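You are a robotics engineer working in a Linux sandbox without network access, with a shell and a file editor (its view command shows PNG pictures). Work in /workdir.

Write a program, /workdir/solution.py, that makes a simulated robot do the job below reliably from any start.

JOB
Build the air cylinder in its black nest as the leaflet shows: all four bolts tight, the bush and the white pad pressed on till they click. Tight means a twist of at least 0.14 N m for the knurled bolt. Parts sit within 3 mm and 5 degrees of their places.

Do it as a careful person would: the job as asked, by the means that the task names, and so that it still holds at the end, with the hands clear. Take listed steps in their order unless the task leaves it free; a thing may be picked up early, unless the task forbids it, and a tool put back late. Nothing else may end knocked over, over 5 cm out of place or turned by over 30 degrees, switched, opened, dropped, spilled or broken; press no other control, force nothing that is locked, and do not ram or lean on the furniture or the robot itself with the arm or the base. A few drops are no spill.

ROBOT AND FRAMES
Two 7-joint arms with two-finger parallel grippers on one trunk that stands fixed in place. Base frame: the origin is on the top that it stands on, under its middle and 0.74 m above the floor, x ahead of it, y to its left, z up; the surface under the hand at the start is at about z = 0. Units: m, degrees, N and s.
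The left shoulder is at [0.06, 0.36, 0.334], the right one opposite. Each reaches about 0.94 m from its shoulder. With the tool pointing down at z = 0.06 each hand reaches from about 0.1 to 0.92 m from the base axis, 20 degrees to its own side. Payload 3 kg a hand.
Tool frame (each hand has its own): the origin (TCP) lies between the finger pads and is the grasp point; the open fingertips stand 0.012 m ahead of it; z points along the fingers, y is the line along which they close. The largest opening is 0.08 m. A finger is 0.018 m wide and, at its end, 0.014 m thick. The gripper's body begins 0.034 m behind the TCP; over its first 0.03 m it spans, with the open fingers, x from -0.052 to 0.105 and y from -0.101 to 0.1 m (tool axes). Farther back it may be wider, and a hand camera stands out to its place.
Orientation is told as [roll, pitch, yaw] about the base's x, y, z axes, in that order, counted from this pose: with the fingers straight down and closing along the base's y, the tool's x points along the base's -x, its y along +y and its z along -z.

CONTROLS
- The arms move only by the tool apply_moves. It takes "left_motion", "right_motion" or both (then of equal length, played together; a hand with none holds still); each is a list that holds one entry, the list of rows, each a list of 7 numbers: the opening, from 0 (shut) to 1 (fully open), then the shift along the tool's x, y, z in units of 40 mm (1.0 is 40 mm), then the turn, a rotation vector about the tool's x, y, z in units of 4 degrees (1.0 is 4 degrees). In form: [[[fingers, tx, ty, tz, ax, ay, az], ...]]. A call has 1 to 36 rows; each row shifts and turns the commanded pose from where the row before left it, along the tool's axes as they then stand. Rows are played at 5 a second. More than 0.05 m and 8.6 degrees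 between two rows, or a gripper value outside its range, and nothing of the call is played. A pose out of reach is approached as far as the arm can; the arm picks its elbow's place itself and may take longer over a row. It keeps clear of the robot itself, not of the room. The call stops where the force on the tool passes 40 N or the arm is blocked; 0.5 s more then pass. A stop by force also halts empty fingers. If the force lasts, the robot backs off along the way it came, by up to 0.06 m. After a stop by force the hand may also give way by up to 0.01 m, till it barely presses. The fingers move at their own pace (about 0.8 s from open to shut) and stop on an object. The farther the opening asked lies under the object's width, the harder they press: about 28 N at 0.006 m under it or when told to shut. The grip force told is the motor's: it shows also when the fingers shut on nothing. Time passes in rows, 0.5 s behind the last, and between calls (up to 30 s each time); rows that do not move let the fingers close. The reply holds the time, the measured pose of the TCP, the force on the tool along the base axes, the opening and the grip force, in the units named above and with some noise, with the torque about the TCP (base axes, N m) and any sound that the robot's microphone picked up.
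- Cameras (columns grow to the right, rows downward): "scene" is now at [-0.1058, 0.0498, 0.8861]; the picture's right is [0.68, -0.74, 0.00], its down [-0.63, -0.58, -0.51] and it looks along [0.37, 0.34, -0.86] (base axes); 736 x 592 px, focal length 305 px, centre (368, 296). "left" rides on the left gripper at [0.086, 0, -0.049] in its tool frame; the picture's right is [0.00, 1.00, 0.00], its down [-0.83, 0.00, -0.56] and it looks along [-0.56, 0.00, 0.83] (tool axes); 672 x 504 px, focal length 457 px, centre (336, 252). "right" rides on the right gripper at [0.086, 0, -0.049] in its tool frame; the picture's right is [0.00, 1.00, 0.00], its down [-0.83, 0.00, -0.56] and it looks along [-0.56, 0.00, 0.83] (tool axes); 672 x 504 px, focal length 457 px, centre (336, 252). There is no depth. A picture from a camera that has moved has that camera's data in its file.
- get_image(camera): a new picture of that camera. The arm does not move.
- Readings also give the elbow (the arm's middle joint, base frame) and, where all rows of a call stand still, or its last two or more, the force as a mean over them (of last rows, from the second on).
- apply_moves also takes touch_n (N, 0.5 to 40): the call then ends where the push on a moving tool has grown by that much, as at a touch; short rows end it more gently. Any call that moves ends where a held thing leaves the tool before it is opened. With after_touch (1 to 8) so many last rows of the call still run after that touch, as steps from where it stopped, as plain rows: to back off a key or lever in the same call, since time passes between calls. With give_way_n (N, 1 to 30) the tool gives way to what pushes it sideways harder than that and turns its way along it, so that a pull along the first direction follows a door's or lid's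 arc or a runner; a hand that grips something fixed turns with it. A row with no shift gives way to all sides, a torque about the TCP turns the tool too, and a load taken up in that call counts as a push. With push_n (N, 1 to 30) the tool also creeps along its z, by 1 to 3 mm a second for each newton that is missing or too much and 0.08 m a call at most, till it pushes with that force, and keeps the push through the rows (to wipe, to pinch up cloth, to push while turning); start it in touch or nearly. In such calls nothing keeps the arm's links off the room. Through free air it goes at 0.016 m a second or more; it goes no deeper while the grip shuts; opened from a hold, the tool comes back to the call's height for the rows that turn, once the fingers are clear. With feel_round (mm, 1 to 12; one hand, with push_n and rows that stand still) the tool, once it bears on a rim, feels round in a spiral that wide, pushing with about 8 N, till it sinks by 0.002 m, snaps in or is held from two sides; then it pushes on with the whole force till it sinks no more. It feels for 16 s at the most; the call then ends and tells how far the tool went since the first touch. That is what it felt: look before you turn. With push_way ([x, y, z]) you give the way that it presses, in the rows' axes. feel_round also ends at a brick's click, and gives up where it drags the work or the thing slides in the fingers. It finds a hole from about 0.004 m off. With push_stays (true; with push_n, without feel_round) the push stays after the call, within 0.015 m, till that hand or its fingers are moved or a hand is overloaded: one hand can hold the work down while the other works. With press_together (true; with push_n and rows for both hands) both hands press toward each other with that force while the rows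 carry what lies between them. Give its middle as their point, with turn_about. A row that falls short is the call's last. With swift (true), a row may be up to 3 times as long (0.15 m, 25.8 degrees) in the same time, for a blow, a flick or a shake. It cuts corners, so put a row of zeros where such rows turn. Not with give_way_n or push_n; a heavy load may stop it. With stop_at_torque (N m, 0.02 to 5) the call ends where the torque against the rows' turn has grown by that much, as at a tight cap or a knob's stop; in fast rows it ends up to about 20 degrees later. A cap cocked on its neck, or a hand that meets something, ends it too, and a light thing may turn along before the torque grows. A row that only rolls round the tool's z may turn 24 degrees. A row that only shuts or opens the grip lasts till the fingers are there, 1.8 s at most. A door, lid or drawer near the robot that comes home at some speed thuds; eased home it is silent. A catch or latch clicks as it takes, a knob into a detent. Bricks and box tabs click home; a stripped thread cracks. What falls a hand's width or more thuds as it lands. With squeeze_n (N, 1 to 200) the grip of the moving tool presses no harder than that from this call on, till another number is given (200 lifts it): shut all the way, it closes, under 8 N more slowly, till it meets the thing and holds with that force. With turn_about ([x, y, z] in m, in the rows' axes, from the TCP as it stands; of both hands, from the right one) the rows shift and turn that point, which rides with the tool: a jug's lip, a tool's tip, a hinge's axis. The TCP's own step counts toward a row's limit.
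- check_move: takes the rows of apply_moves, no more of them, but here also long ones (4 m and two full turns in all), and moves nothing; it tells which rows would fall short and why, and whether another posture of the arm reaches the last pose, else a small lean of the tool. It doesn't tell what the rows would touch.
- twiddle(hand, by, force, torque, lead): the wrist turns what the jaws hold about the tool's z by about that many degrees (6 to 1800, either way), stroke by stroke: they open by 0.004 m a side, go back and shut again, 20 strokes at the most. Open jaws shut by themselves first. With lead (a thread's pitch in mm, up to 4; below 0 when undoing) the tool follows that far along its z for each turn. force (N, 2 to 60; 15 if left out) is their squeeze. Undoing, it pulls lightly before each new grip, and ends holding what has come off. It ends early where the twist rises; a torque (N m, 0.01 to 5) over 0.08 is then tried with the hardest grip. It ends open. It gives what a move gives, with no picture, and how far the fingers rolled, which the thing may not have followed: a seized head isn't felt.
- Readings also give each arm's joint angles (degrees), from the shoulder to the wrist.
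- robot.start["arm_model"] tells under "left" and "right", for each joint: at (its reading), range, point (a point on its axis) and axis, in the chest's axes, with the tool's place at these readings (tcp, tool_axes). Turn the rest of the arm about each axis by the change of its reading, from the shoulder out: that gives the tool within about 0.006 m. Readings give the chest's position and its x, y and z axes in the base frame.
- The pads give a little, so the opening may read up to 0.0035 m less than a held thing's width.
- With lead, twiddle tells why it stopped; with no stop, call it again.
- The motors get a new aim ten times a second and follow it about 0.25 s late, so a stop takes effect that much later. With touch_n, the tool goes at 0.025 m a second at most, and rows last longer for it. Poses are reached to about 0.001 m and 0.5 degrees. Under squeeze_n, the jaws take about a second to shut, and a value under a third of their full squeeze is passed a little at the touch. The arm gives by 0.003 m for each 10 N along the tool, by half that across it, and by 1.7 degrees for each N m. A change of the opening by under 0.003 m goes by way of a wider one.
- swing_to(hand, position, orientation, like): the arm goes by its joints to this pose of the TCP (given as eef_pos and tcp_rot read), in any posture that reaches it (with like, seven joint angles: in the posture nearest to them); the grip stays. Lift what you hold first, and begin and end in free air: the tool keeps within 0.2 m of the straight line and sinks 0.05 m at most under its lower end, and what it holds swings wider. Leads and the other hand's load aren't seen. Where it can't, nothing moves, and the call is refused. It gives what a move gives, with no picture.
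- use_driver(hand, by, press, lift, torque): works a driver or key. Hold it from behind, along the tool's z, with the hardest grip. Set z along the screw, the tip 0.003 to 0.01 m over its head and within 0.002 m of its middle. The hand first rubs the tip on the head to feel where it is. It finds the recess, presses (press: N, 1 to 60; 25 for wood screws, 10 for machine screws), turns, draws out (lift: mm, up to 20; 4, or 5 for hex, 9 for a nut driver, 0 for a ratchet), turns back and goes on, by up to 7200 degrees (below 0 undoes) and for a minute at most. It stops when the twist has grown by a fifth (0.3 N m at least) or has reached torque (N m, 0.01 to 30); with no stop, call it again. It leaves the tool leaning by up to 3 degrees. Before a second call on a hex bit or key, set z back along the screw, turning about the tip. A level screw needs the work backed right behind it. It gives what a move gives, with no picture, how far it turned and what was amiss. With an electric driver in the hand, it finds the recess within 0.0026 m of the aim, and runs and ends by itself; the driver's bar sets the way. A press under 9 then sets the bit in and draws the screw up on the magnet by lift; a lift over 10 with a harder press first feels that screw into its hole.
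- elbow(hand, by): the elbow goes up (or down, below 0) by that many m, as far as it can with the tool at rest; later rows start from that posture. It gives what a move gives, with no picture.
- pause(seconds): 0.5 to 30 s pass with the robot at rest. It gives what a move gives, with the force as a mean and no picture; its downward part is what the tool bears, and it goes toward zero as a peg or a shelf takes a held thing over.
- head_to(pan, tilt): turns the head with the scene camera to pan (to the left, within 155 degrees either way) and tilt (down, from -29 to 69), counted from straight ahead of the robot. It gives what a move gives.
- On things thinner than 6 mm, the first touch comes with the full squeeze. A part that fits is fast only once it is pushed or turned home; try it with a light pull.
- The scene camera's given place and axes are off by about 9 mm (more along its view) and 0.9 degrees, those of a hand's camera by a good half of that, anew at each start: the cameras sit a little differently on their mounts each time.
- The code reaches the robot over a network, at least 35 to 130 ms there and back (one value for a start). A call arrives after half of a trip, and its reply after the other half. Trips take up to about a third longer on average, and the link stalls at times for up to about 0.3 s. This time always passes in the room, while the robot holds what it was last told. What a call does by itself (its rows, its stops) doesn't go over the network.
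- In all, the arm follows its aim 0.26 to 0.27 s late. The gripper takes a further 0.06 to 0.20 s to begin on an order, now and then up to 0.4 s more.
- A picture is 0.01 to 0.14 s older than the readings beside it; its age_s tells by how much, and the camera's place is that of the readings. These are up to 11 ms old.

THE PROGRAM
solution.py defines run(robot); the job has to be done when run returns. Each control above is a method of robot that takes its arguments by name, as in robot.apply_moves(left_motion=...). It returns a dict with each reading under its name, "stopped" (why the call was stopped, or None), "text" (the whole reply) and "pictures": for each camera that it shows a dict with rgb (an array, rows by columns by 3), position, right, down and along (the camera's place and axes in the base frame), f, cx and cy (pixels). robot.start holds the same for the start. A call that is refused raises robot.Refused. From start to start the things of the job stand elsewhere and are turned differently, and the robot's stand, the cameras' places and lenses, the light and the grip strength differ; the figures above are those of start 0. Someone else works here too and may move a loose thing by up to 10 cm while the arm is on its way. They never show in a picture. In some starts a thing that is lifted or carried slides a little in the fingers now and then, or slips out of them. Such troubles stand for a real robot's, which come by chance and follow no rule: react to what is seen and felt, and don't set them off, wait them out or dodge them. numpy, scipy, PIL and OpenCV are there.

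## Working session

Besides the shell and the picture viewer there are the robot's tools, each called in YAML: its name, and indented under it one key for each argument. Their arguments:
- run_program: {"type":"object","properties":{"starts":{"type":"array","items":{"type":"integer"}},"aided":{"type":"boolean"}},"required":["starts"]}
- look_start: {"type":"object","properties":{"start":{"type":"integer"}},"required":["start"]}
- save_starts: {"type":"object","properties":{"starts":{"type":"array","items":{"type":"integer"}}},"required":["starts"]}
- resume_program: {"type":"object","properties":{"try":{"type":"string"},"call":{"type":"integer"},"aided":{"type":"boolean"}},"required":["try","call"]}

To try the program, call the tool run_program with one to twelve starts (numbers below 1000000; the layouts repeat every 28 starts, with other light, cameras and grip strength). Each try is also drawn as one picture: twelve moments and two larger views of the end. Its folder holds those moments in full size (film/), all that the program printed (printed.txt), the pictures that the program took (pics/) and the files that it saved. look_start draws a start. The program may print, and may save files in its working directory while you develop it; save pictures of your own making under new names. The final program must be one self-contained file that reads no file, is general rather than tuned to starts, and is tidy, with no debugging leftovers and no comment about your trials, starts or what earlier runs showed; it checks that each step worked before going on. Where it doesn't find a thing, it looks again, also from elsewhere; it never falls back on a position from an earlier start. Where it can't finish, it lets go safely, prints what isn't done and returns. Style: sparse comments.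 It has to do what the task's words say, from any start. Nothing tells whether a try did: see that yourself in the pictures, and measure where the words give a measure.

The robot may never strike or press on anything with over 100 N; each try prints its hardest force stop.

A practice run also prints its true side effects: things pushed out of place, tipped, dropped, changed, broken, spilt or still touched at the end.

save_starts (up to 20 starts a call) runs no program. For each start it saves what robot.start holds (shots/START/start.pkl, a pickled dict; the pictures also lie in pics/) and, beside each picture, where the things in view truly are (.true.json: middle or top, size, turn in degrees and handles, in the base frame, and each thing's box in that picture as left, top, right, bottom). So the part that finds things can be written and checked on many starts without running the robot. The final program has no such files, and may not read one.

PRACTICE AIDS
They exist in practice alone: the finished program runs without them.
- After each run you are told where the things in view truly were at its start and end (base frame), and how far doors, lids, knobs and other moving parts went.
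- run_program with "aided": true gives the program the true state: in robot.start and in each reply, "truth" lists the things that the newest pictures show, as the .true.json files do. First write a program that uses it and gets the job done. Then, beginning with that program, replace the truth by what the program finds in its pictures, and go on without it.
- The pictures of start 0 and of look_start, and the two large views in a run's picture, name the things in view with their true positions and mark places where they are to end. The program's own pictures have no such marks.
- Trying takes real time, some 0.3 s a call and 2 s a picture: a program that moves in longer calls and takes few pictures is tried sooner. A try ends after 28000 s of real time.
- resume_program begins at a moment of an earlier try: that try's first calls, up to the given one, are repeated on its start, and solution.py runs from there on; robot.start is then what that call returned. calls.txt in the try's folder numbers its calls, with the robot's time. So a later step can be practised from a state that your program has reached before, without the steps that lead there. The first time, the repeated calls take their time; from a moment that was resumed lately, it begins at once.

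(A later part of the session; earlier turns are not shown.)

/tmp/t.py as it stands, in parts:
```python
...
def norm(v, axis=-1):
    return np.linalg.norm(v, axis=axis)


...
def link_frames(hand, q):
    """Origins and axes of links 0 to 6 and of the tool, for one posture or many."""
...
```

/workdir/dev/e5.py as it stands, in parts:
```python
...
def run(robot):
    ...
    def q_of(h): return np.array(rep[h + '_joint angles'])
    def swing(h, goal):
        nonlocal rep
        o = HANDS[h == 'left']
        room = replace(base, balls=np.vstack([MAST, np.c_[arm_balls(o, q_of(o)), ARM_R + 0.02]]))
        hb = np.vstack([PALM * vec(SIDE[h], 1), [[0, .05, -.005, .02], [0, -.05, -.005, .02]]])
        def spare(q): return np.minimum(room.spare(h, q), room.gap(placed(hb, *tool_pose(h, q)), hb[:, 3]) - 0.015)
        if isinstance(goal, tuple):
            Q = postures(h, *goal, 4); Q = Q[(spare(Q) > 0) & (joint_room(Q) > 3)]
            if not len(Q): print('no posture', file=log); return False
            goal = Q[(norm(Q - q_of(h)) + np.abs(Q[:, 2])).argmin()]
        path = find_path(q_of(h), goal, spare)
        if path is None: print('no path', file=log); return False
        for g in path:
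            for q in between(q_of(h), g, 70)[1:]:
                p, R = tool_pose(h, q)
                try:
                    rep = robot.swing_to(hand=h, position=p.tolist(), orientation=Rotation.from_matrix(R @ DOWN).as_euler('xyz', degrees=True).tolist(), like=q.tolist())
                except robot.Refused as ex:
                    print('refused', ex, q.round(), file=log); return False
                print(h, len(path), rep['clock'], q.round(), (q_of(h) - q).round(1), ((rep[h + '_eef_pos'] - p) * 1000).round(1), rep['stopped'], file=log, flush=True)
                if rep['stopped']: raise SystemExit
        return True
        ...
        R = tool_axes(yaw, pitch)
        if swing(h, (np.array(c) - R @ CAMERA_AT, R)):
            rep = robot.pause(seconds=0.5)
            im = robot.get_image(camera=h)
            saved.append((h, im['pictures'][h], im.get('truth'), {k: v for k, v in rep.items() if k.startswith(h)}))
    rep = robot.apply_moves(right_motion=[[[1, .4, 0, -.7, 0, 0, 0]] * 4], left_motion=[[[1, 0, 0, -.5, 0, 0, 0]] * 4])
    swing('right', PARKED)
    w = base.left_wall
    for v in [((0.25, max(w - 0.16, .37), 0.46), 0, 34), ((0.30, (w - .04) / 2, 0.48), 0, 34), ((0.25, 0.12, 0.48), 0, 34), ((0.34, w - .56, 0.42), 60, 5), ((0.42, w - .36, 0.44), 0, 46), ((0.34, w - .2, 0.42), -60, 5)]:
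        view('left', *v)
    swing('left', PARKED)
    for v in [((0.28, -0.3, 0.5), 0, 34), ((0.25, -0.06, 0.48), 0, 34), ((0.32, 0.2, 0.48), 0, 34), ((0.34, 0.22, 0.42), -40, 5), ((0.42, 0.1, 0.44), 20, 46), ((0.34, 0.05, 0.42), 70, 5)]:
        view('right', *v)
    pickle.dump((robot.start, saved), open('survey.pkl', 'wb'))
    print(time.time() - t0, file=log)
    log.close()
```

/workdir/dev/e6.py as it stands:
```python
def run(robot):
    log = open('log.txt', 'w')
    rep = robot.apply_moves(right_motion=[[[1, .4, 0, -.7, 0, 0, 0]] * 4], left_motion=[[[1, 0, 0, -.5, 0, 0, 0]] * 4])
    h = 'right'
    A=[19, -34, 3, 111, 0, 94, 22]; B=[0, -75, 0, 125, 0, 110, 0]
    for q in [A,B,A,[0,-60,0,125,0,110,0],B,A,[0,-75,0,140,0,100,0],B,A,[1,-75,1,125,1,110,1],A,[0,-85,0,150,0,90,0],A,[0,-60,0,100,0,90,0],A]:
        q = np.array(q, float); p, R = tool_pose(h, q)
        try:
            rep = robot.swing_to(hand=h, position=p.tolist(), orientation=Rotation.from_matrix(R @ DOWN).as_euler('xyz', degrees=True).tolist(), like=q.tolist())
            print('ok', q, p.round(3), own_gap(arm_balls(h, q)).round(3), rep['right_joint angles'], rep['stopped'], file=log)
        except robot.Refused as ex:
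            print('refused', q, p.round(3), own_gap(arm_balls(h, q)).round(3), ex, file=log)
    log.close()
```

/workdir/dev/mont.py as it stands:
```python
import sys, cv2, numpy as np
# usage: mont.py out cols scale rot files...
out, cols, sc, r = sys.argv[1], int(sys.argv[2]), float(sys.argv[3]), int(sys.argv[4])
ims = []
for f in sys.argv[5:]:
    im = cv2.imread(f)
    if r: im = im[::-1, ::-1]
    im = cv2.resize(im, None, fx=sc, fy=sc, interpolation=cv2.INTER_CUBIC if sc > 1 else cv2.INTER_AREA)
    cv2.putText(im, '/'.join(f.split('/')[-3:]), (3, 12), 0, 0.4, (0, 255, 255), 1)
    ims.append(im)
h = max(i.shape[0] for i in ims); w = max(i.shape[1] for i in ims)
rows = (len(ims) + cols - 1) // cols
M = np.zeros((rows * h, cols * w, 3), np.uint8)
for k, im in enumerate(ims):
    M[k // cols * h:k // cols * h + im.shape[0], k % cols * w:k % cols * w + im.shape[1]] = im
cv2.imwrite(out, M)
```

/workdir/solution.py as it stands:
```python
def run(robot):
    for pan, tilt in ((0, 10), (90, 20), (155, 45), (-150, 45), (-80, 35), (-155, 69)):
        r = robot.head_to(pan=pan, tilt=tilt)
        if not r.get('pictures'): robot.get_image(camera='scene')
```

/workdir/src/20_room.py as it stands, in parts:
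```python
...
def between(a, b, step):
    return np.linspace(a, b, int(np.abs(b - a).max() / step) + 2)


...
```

View /tmp/a.png

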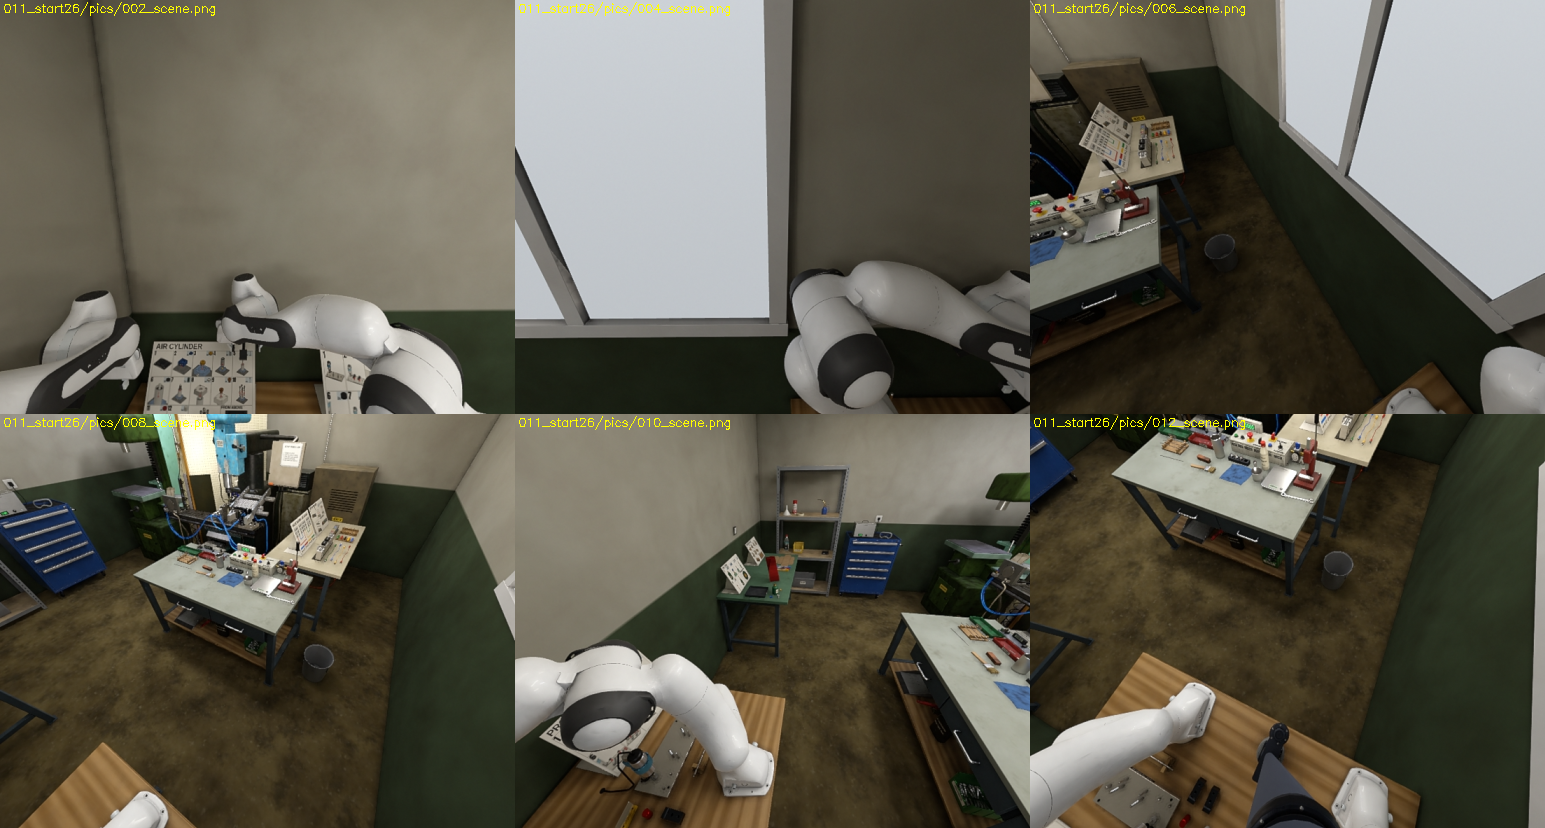

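```bash
cd /workdir; python3 - <<'EOF'
s=open('dev/e6.py').read()
import re
s=re.sub(r'for q in \[A.*\]:','for q in [A,B,A,[0,-45,0,125,0,100,0],[0,-60,0,130,0,100,0],[0,-75,0,140,0,100,0],B,[0,-45,0,125,0,100,0],B,[0,-30,0,125,0,85,0],B,[0,-30,0,125,0,85,0],[0,-45,0,100,0,110,0],[0,-30,0,70,0,120,0]]:',s)
open('dev/e6.py','w').write(s)
EOF
cat src/00* src/10* src/20* dev/e6.py > solution.py
```

```text
(no output)
```

run_program:
  starts: [26,24]
  aided: true

```text
start 26: the program ran to its end; ended at 17 s after 15 calls; force stops 0; side effects: none; picture: runs/012_start26/film.png
truly, at the start (base frame, m): rear head middle [0.326, 0.404, 0.012], turned 180.0 degrees; cushion ring middle [0.217, 0.247, 0.005], turned 92.0 degrees; cylinder barrel middle [0.414, 0.418, 0.035], turned -147.0 degrees; magnet ring middle [0.452, 0.221, 0.005], turned 9.0 degrees; return spring middle [0.418, 0.359, 0.02], turned -116.0 degrees; front head middle [0.086, 0.13, 0.011], turned -179.0 degrees; guide bush middle [0.393, -0.034, 0.011], turned 96.0 degrees; clamp pad middle [0.298, -0.095, 0.011], turned -18.0 degrees; knurled bolt middle [0.431, 0.16, 0.067], turned 64.0 degrees; knurled bolt middle [0.41, 0.119, 0.067], turned 64.0 degrees; knurled bolt middle [0.39, 0.078, 0.067], turned 64.0 degrees; knurled bolt middle [0.371, 0.037, 0.067], turned 64.0 degrees; leaflet middle [0.589, 0.226, 0.133], turned -91.0 degrees; bolt block middle [0.4, 0.099, 0.028], turned -116.0 degrees; spark guard middle [0.36, -0.157, 0.029], turned -86.0 degrees
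truly, at the end (base frame, m): rear head middle [0.326, 0.404, 0.012], turned 180.0 degrees; cushion ring middle [0.217, 0.247, 0.005], turned 92.0 degrees; cylinder barrel middle [0.414, 0.418, 0.035], turned -147.0 degrees; magnet ring middle [0.452, 0.221, 0.005], turned 9.0 degrees; return spring middle [0.418, 0.359, 0.02], turned -116.0 degrees; front head middle [0.086, 0.13, 0.011], turned -179.0 degrees; guide bush middle [0.393, -0.034, 0.011], turned 96.0 degrees; clamp pad middle [0.298, -0.095, 0.011], turned -18.0 degrees; knurled bolt middle [0.431, 0.16, 0.067], turned 64.0 degrees; knurled bolt middle [0.41, 0.119, 0.067], turned 64.0 degrees; knurled bolt middle [0.39, 0.078, 0.067], turned 64.0 degrees; knurled bolt middle [0.371, 0.037, 0.067], turned 64.0 degrees

start 24: the program ran to its end; ended at 16 s after 15 calls; force stops 0; side effects: none; picture: runs/012_start24/film.png
truly, at the start (base frame, m): rear head middle [0.214, 0.321, 0.012], turned -176.0 degrees; cushion ring middle [0.248, 0.183, 0.005], turned -3.0 degrees; piston middle [0.351, 0.578, 0.056], turned 174.0 degrees; front head middle [0.356, 0.483, 0.011], turned 8.0 degrees; clamp pad middle [0.457, 0.414, 0.011], turned 38.0 degrees; knurled bolt middle [0.378, 0.229, 0.067], turned 106.0 degrees; knurled bolt middle [0.39, 0.185, 0.067], turned 106.0 degrees; knurled bolt middle [0.403, 0.142, 0.067], turned 106.0 degrees; knurled bolt middle [0.417, 0.099, 0.067], turned 106.0 degrees; leaflet middle [0.584, -0.31, 0.133], turned -90.0 degrees; leaflet middle [0.594, 0.405, 0.133], turned -90.0 degrees; thumb nut middle [0.355, -0.398, 0.01], turned 90.0 degrees; thumb nut middle [0.355, -0.46, 0.01], turned 90.0 degrees; clamp collar middle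 [0.29, -0.397, 0.005], turned 90.0 degrees; clamp collar middle [0.29, -0.449, 0.005], turned 90.0 degrees
truly, at the end (base frame, m): rear head middle [0.214, 0.321, 0.012], turned -176.0 degrees; cushion ring middle [0.248, 0.183, 0.005], turned -3.0 degrees; piston middle [0.351, 0.578, 0.056], turned 174.0 degrees; front head middle [0.356, 0.483, 0.011], turned 8.0 degrees; clamp pad middle [0.457, 0.414, 0.011], turned 38.0 degrees; knurled bolt middle [0.378, 0.229, 0.067], turned 106.0 degrees; knurled bolt middle [0.39, 0.185, 0.067], turned 106.0 degrees; knurled bolt middle [0.403, 0.142, 0.067], turned 106.0 degrees; knurled bolt middle [0.417, 0.099, 0.067], turned 106.0 degrees; leaflet middle [0.594, 0.405, 0.133], turned -90.0 degrees
```

```bash
cd /workdir; cut -c1-100 runs/012*/log.txt
```

```text
ok [ 19. -34.   3. 111.   0.  94.  22.] [ 0.398 -0.218  0.618] 0.038 [17.9, -34.0, 3.7, 110.9, 0.5, 
refused [  0. -75.   0. 125.   0. 110.   0.] [ 0.171 -0.36   0.641] 0.043 it found no way there; not
ok [ 19. -34.   3. 111.   0.  94.  22.] [ 0.398 -0.218  0.618] 0.038 [17.9, -33.9, 3.6, 110.9, 0.5, 
ok [  0. -45.   0. 125.   0. 100.   0.] [ 0.347 -0.36   0.557] 0.043 [-0.1, -45.1, 0.2, 125.1, -0.1,
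ok [  0. -60.   0. 130.   0. 100.   0.] [ 0.283 -0.36   0.584] 0.043 [0.0, -60.0, 0.0, 130.0, 0.0, 1
ok [  0. -75.   0. 140.   0. 100.   0.] [ 0.228 -0.36   0.555] 0.043 [0.0, -75.1, 0.0, 140.1, 0.1, 1
ok [  0. -75.   0. 125.   0. 110.   0.] [ 0.171 -0.36   0.641] 0.043 [0.0, -75.1, -0.1, 125.0, 0.1, 
ok [  0. -45.   0. 125.   0. 100.   0.] [ 0.347 -0.36   0.557] 0.043 [0.0, -44.9, -0.1, 124.9, 0.0, 
refused [  0. -75.   0. 125.   0. 110.   0.] [ 0.171 -0.36   0.641] 0.043 it found no way there; not
ok [  0. -30.   0. 125.   0.  85.   0.] [ 0.451 -0.36   0.491] 0.043 [0.0, -30.0, 0.0, 125.0, 0.1, 8
refused [  0. -75.   0. 125.   0. 110.   0.] [ 0.171 -0.36   0.641] 0.043 it found no way there; not
ok [  0. -30.   0. 125.   0.  85.   0.] [ 0.451 -0.36   0.491] 0.043 [0.0, -30.0, 0.0, 125.0, 0.1, 8
ok [  0. -45.   0. 100.   0. 110.   0.] [ 0.301 -0.36   0.726] 0.043 [0.0, -45.4, 0.0, 100.3, 0.0, 1
ok [  0. -30.   0.  70.   0. 120.   0.] [ 0.311 -0.36   0.832] 0.043 [0.0, -30.3, -0.1, 70.4, 0.0, 1
ok [ 19. -34.   3. 111.   0.  94.  22.] [ 0.398 -0.218  0.618] 0.038 [18.3, -33.9, 3.4, 110.8, 0.4, 
refused [  0. -75.   0. 125.   0. 110.   0.] [ 0.171 -0.36   0.641] 0.043 it found no way there; not
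ok [ 19. -34.   3. 111.   0.  94.  22.] [ 0.398 -0.218  0.618] 0.038 [18.3, -33.9, 3.4, 110.8, 0.3, 
ok [  0. -45.   0. 125.   0. 100.   0.] [ 0.347 -0.36   0.557] 0.043 [0.0, -45.1, 0.0, 125.1, 0.0, 9
ok [  0. -60.   0. 130.   0. 100.   0.] [ 0.283 -0.36   0.584] 0.043 [0.1, -60.1, 0.0, 130.1, 0.0, 9
ok [  0. -75.   0. 140.   0. 100.   0.] [ 0.228 -0.36   0.555] 0.043 [0.1, -75.1, -0.1, 140.0, 0.0, 
ok [  0. -75.   0. 125.   0. 110.   0.] [ 0.171 -0.36   0.641] 0.043 [0.1, -74.9, 0.0, 125.0, 0.0, 1
ok [  0. -45.   0. 125.   0. 100.   0.] [ 0.347 -0.36   0.557] 0.043 [0.1, -44.8, -0.1, 124.8, 0.0, 
refused [  0. -75.   0. 125.   0. 110.   0.] [ 0.171 -0.36   0.641] 0.043 it found no way there; not
ok [  0. -30.   0. 125.   0.  85.   0.] [ 0.451 -0.36   0.491] 0.043 [0.1, -29.8, -0.1, 124.8, 0.1, 
refused [  0. -75.   0. 125.   0. 110.   0.] [ 0.171 -0.36   0.641] 0.043 it found no way there; not
ok [  0. -30.   0. 125.   0.  85.   0.] [ 0.451 -0.36   0.491] 0.043 [0.1, -30.0, -0.1, 125.0, 0.1, 
ok [  0. -45.   0. 100.   0. 110.   0.] [ 0.301 -0.36   0.726] 0.043 [0.1, -45.3, 0.0, 100.3, -0.1, 
ok [  0. -30.   0.  70.   0. 120.   0.] [ 0.311 -0.36   0.832] 0.043 [0.1, -29.8, 0.0, 69.8, 0.0, 12
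```

```bash
cd /workdir
sed -i 's/^PARKED = .*/PARKED = vec(0, -50, 0, 100, 0, 110, 0)/' src/20_room.py
python3 - <<'EOF'
s=open('/workdir/dev/e5.py').read()
s=s.replace("for q in between(q_of(h), g, 70)[1:]:","E = link_frames(h, between(q_of(h), g, 3))[0][:, 3]\n            n = int(max(norm(np.diff(E, axis=0)).sum() / 0.07, np.abs(g - q_of(h)).max() / 70)) + 1\n            for q in np.linspace(q_of(h), g, n + 1)[1:]:")
s=s.replace("((0.42, w - .36, 0.44), 0, 46)","((0.37, w - .36, 0.44), 0, 44)").replace("((0.42, 0.1, 0.44), 20, 46)","((0.37, 0.1, 0.44), 20, 44)")
open('/workdir/dev/e5.py','w').write(s)
EOF
cat src/00* src/10* src/20* dev/e5.py > solution.py
```

```text
(no output)
```

run_program:
  starts: [112,131,138]
  aided: true

```text
start 112: the program ran to its end; ended at 62 s after 60 calls; force stops 0; side effects: none; picture: runs/013_start112/film.png
truly, at the start (base frame, m): cushion ring middle [0.42, 0.61, 0.005], turned 142.0 degrees; cylinder barrel middle [0.265, 0.58, 0.035], turned 174.0 degrees; piston middle [0.357, 0.616, 0.056], turned -27.0 degrees; return spring middle [0.358, 0.563, 0.02], turned -76.0 degrees; wiper ring middle [0.192, 0.305, 0.005], turned -6.0 degrees; guide bush middle [0.433, 0.4, 0.011], turned -18.0 degrees; clamp pad middle [0.269, 0.267, 0.011], turned -99.0 degrees; knurled bolt middle [0.358, 0.328, 0.067], turned 103.0 degrees; knurled bolt middle [0.368, 0.283, 0.067], turned 103.0 degrees; knurled bolt middle [0.378, 0.24, 0.067], turned 103.0 degrees; knurled bolt middle [0.389, 0.196, 0.067], turned 103.0 degrees; leaflet middle [0.587, 0.552, 0.133], turned -91.0 degrees; leaflet middle [0.584, -0.21, 0.133], turned -90.0 degrees; spark guard middle [0.36, 0.093, 0.029], turned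 -86.0 degrees; end stop middle [0.3, 0.075, 0.018], turned 90.0 degrees; bolt block middle [0.373, 0.262, 0.028], turned -77.0 degrees
truly, at the end (base frame, m): rear head middle [0.175, 0.623, 0.012], turned -130.0 degrees; cushion ring middle [0.42, 0.61, 0.005], turned 142.0 degrees; cylinder barrel middle [0.265, 0.58, 0.035], turned 174.0 degrees; piston middle [0.357, 0.616, 0.056], turned -27.0 degrees; return spring middle [0.358, 0.563, 0.02], turned -76.0 degrees; front head middle [0.186, 0.517, 0.011], turned 96.0 degrees; wiper ring middle [0.192, 0.305, 0.005], turned -6.0 degrees; guide bush middle [0.433, 0.4, 0.011], turned -18.0 degrees; clamp pad middle [0.269, 0.267, 0.011], turned -99.0 degrees; knurled bolt middle [0.358, 0.328, 0.067], turned 103.0 degrees; knurled bolt middle [0.368, 0.283, 0.067], turned 103.0 degrees; knurled bolt middle [0.378, 0.24, 0.067], turned 103.0 degrees; knurled bolt middle [0.389, 0.196, 0.067], turned 103.0 degrees; spark guard middle [0.36, 0.093, 0.029], turned -86.0 degrees; end stop middle [0.3, 0.075, 0.018], turned 90.0 degrees; bolt block middle [0.373, 0.262, 0.028], turned -77.0 degrees

start 131: the program ran to its end; ended at 61 s after 59 calls; force stops 0; side effects: none; picture: runs/013_start131/film.png
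truly, at the start (base frame, m): rear head middle [0.222, 0.414, 0.012], turned 152.0 degrees; cushion ring middle [0.19, 0.176, 0.005], turned -66.0 degrees; cylinder barrel middle [0.337, 0.358, 0.035], turned 15.0 degrees; piston middle [0.169, 0.257, 0.056], turned -166.0 degrees; magnet ring middle [0.284, 0.513, 0.005], turned 66.0 degrees; return spring middle [0.315, 0.458, 0.02], turned 117.0 degrees; front head middle [0.396, 0.064, 0.011], turned 83.0 degrees; wiper ring middle [0.091, 0.122, 0.005], turned 169.0 degrees; guide bush middle [0.369, 0.209, 0.011], turned 120.0 degrees; clamp pad middle [0.129, 0.182, 0.011], turned -35.0 degrees; knurled bolt middle [0.301, 0.135, 0.067], turned 96.0 degrees; knurled bolt middle [0.306, 0.089, 0.067], turned 96.0 degrees; knurled bolt middle [0.311, 0.044, 0.067], turned 96.0 degrees; knurled bolt middle [0.317, -0.001, 0.067], turned 96.0 degrees; leaflet middle [0.534, -0.41, 0.133], turned -90.0 degrees; leaflet middle [0.529, 0.353, 0.133], turned -92.0 degrees
truly, at the end (base frame, m): rear head middle [0.222, 0.414, 0.012], turned 152.0 degrees; cushion ring middle [0.19, 0.176, 0.005], turned -66.0 degrees; cylinder barrel middle [0.337, 0.358, 0.035], turned 15.0 degrees; piston middle [0.169, 0.257, 0.056], turned -166.0 degrees; magnet ring middle [0.284, 0.513, 0.005], turned 66.0 degrees; return spring middle [0.315, 0.458, 0.02], turned 117.0 degrees; front head middle [0.396, 0.064, 0.011], turned 83.0 degrees; wiper ring middle [0.091, 0.122, 0.005], turned 169.0 degrees; guide bush middle [0.369, 0.209, 0.011], turned 120.0 degrees; clamp pad middle [0.129, 0.182, 0.011], turned -35.0 degrees; knurled bolt middle [0.301, 0.135, 0.067], turned 96.0 degrees; knurled bolt middle [0.306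, 0.089, 0.067], turned 96.0 degrees; knurled bolt middle [0.311, 0.044, 0.067], turned 96.0 degrees; knurled bolt middle [0.317, -0.001, 0.067], turned 96.0 degrees; bolt block middle [0.308, 0.067, 0.028], turned -84.0 degrees; leaflet middle [0.529, 0.353, 0.133], turned -92.0 degrees

start 138: the program ran to its end; ended at 66 s after 61 calls; force stops 0; side effects: none; picture: runs/013_start138/film.png
truly, at the start (base frame, m): rear head middle [0.326, 0.404, 0.012], turned 180.0 degrees; cushion ring middle [0.217, 0.247, 0.005], turned 92.0 degrees; cylinder barrel middle [0.414, 0.418, 0.035], turned -147.0 degrees; piston middle [0.238, 0.501, 0.056], turned 156.0 degrees; magnet ring middle [0.452, 0.221, 0.005], turned 9.0 degrees; return spring middle [0.418, 0.359, 0.02], turned -116.0 degrees; front head middle [0.086, 0.13, 0.011], turned -179.0 degrees; wiper ring middle [0.216, 0.149, 0.005], turned 145.0 degrees; guide bush middle [0.393, -0.034, 0.011], turned 96.0 degrees; clamp pad middle [0.298, -0.095, 0.011], turned -18.0 degrees; knurled bolt middle [0.431, 0.16, 0.067], turned 64.0 degrees; knurled bolt middle [0.41, 0.119, 0.067], turned 64.0 degrees; knurled bolt middle [0.39, 0.078, 0.067], turned 64.0 degrees; knurled bolt middle [0.371, 0.037, 0.067], turned 64.0 degrees; leaflet middle [0.589, 0.226, 0.133], turned -91.0 degrees; bolt block middle [0.4, 0.099, 0.028], turned -116.0 degrees
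truly, at the end (base frame, m): rear head middle [0.326, 0.404, 0.012], turned 180.0 degrees; cushion ring middle [0.217, 0.247, 0.005], turned 92.0 degrees; cylinder barrel middle [0.414, 0.418, 0.035], turned -147.0 degrees; piston middle [0.238, 0.501, 0.056], turned 156.0 degrees; magnet ring middle [0.452, 0.221, 0.005], turned 9.0 degrees; return spring middle [0.418, 0.359, 0.02], turned -116.0 degrees; front head middle [0.086, 0.13, 0.011], turned -179.0 degrees; wiper ring middle [0.216, 0.149, 0.005], turned 145.0 degrees; guide bush middle [0.393, -0.034, 0.011], turned 96.0 degrees; clamp pad middle [0.298, -0.095, 0.011], turned -18.0 degrees; knurled bolt middle [0.431, 0.16, 0.067], turned 64.0 degrees; knurled bolt middle [0.41, 0.119, 0.067], turned 64.0 degrees; knurled bolt middle [0.39, 0.078, 0.067], turned 64.0 degrees; knurled bolt middle [0.371, 0.037, 0.067], turned 64.0 degrees; bolt block middle [0.4, 0.099, 0.028], turned -116.0 degrees; leaflet middle [0.589, 0.226, 0.133], turned -91.0 degrees
```

```bash
cd /workdir; grep -v 'None$' runs/013*/log.txt; python3 dev/mont.py /tmp/a.png 4 0.68 1 $(ls runs/013_start131/pics/*t.png | grep -v 000_)
```

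```text
runs/013_start112/log.txt:wall [np.float64(0.7760000000000004), np.float64(0.7920000000000004)]
runs/013_start112/log.txt:73.85777711868286
runs/013_start131/log.txt:wall [np.float64(0.5920000000000002), np.float64(0.5920000000000002)]
runs/013_start131/log.txt:75.04457092285156
runs/013_start138/log.txt:wall [np.float64(0.5600000000000002), np.float64(0.5440000000000002)]
runs/013_start138/log.txt:80.64937448501587
```

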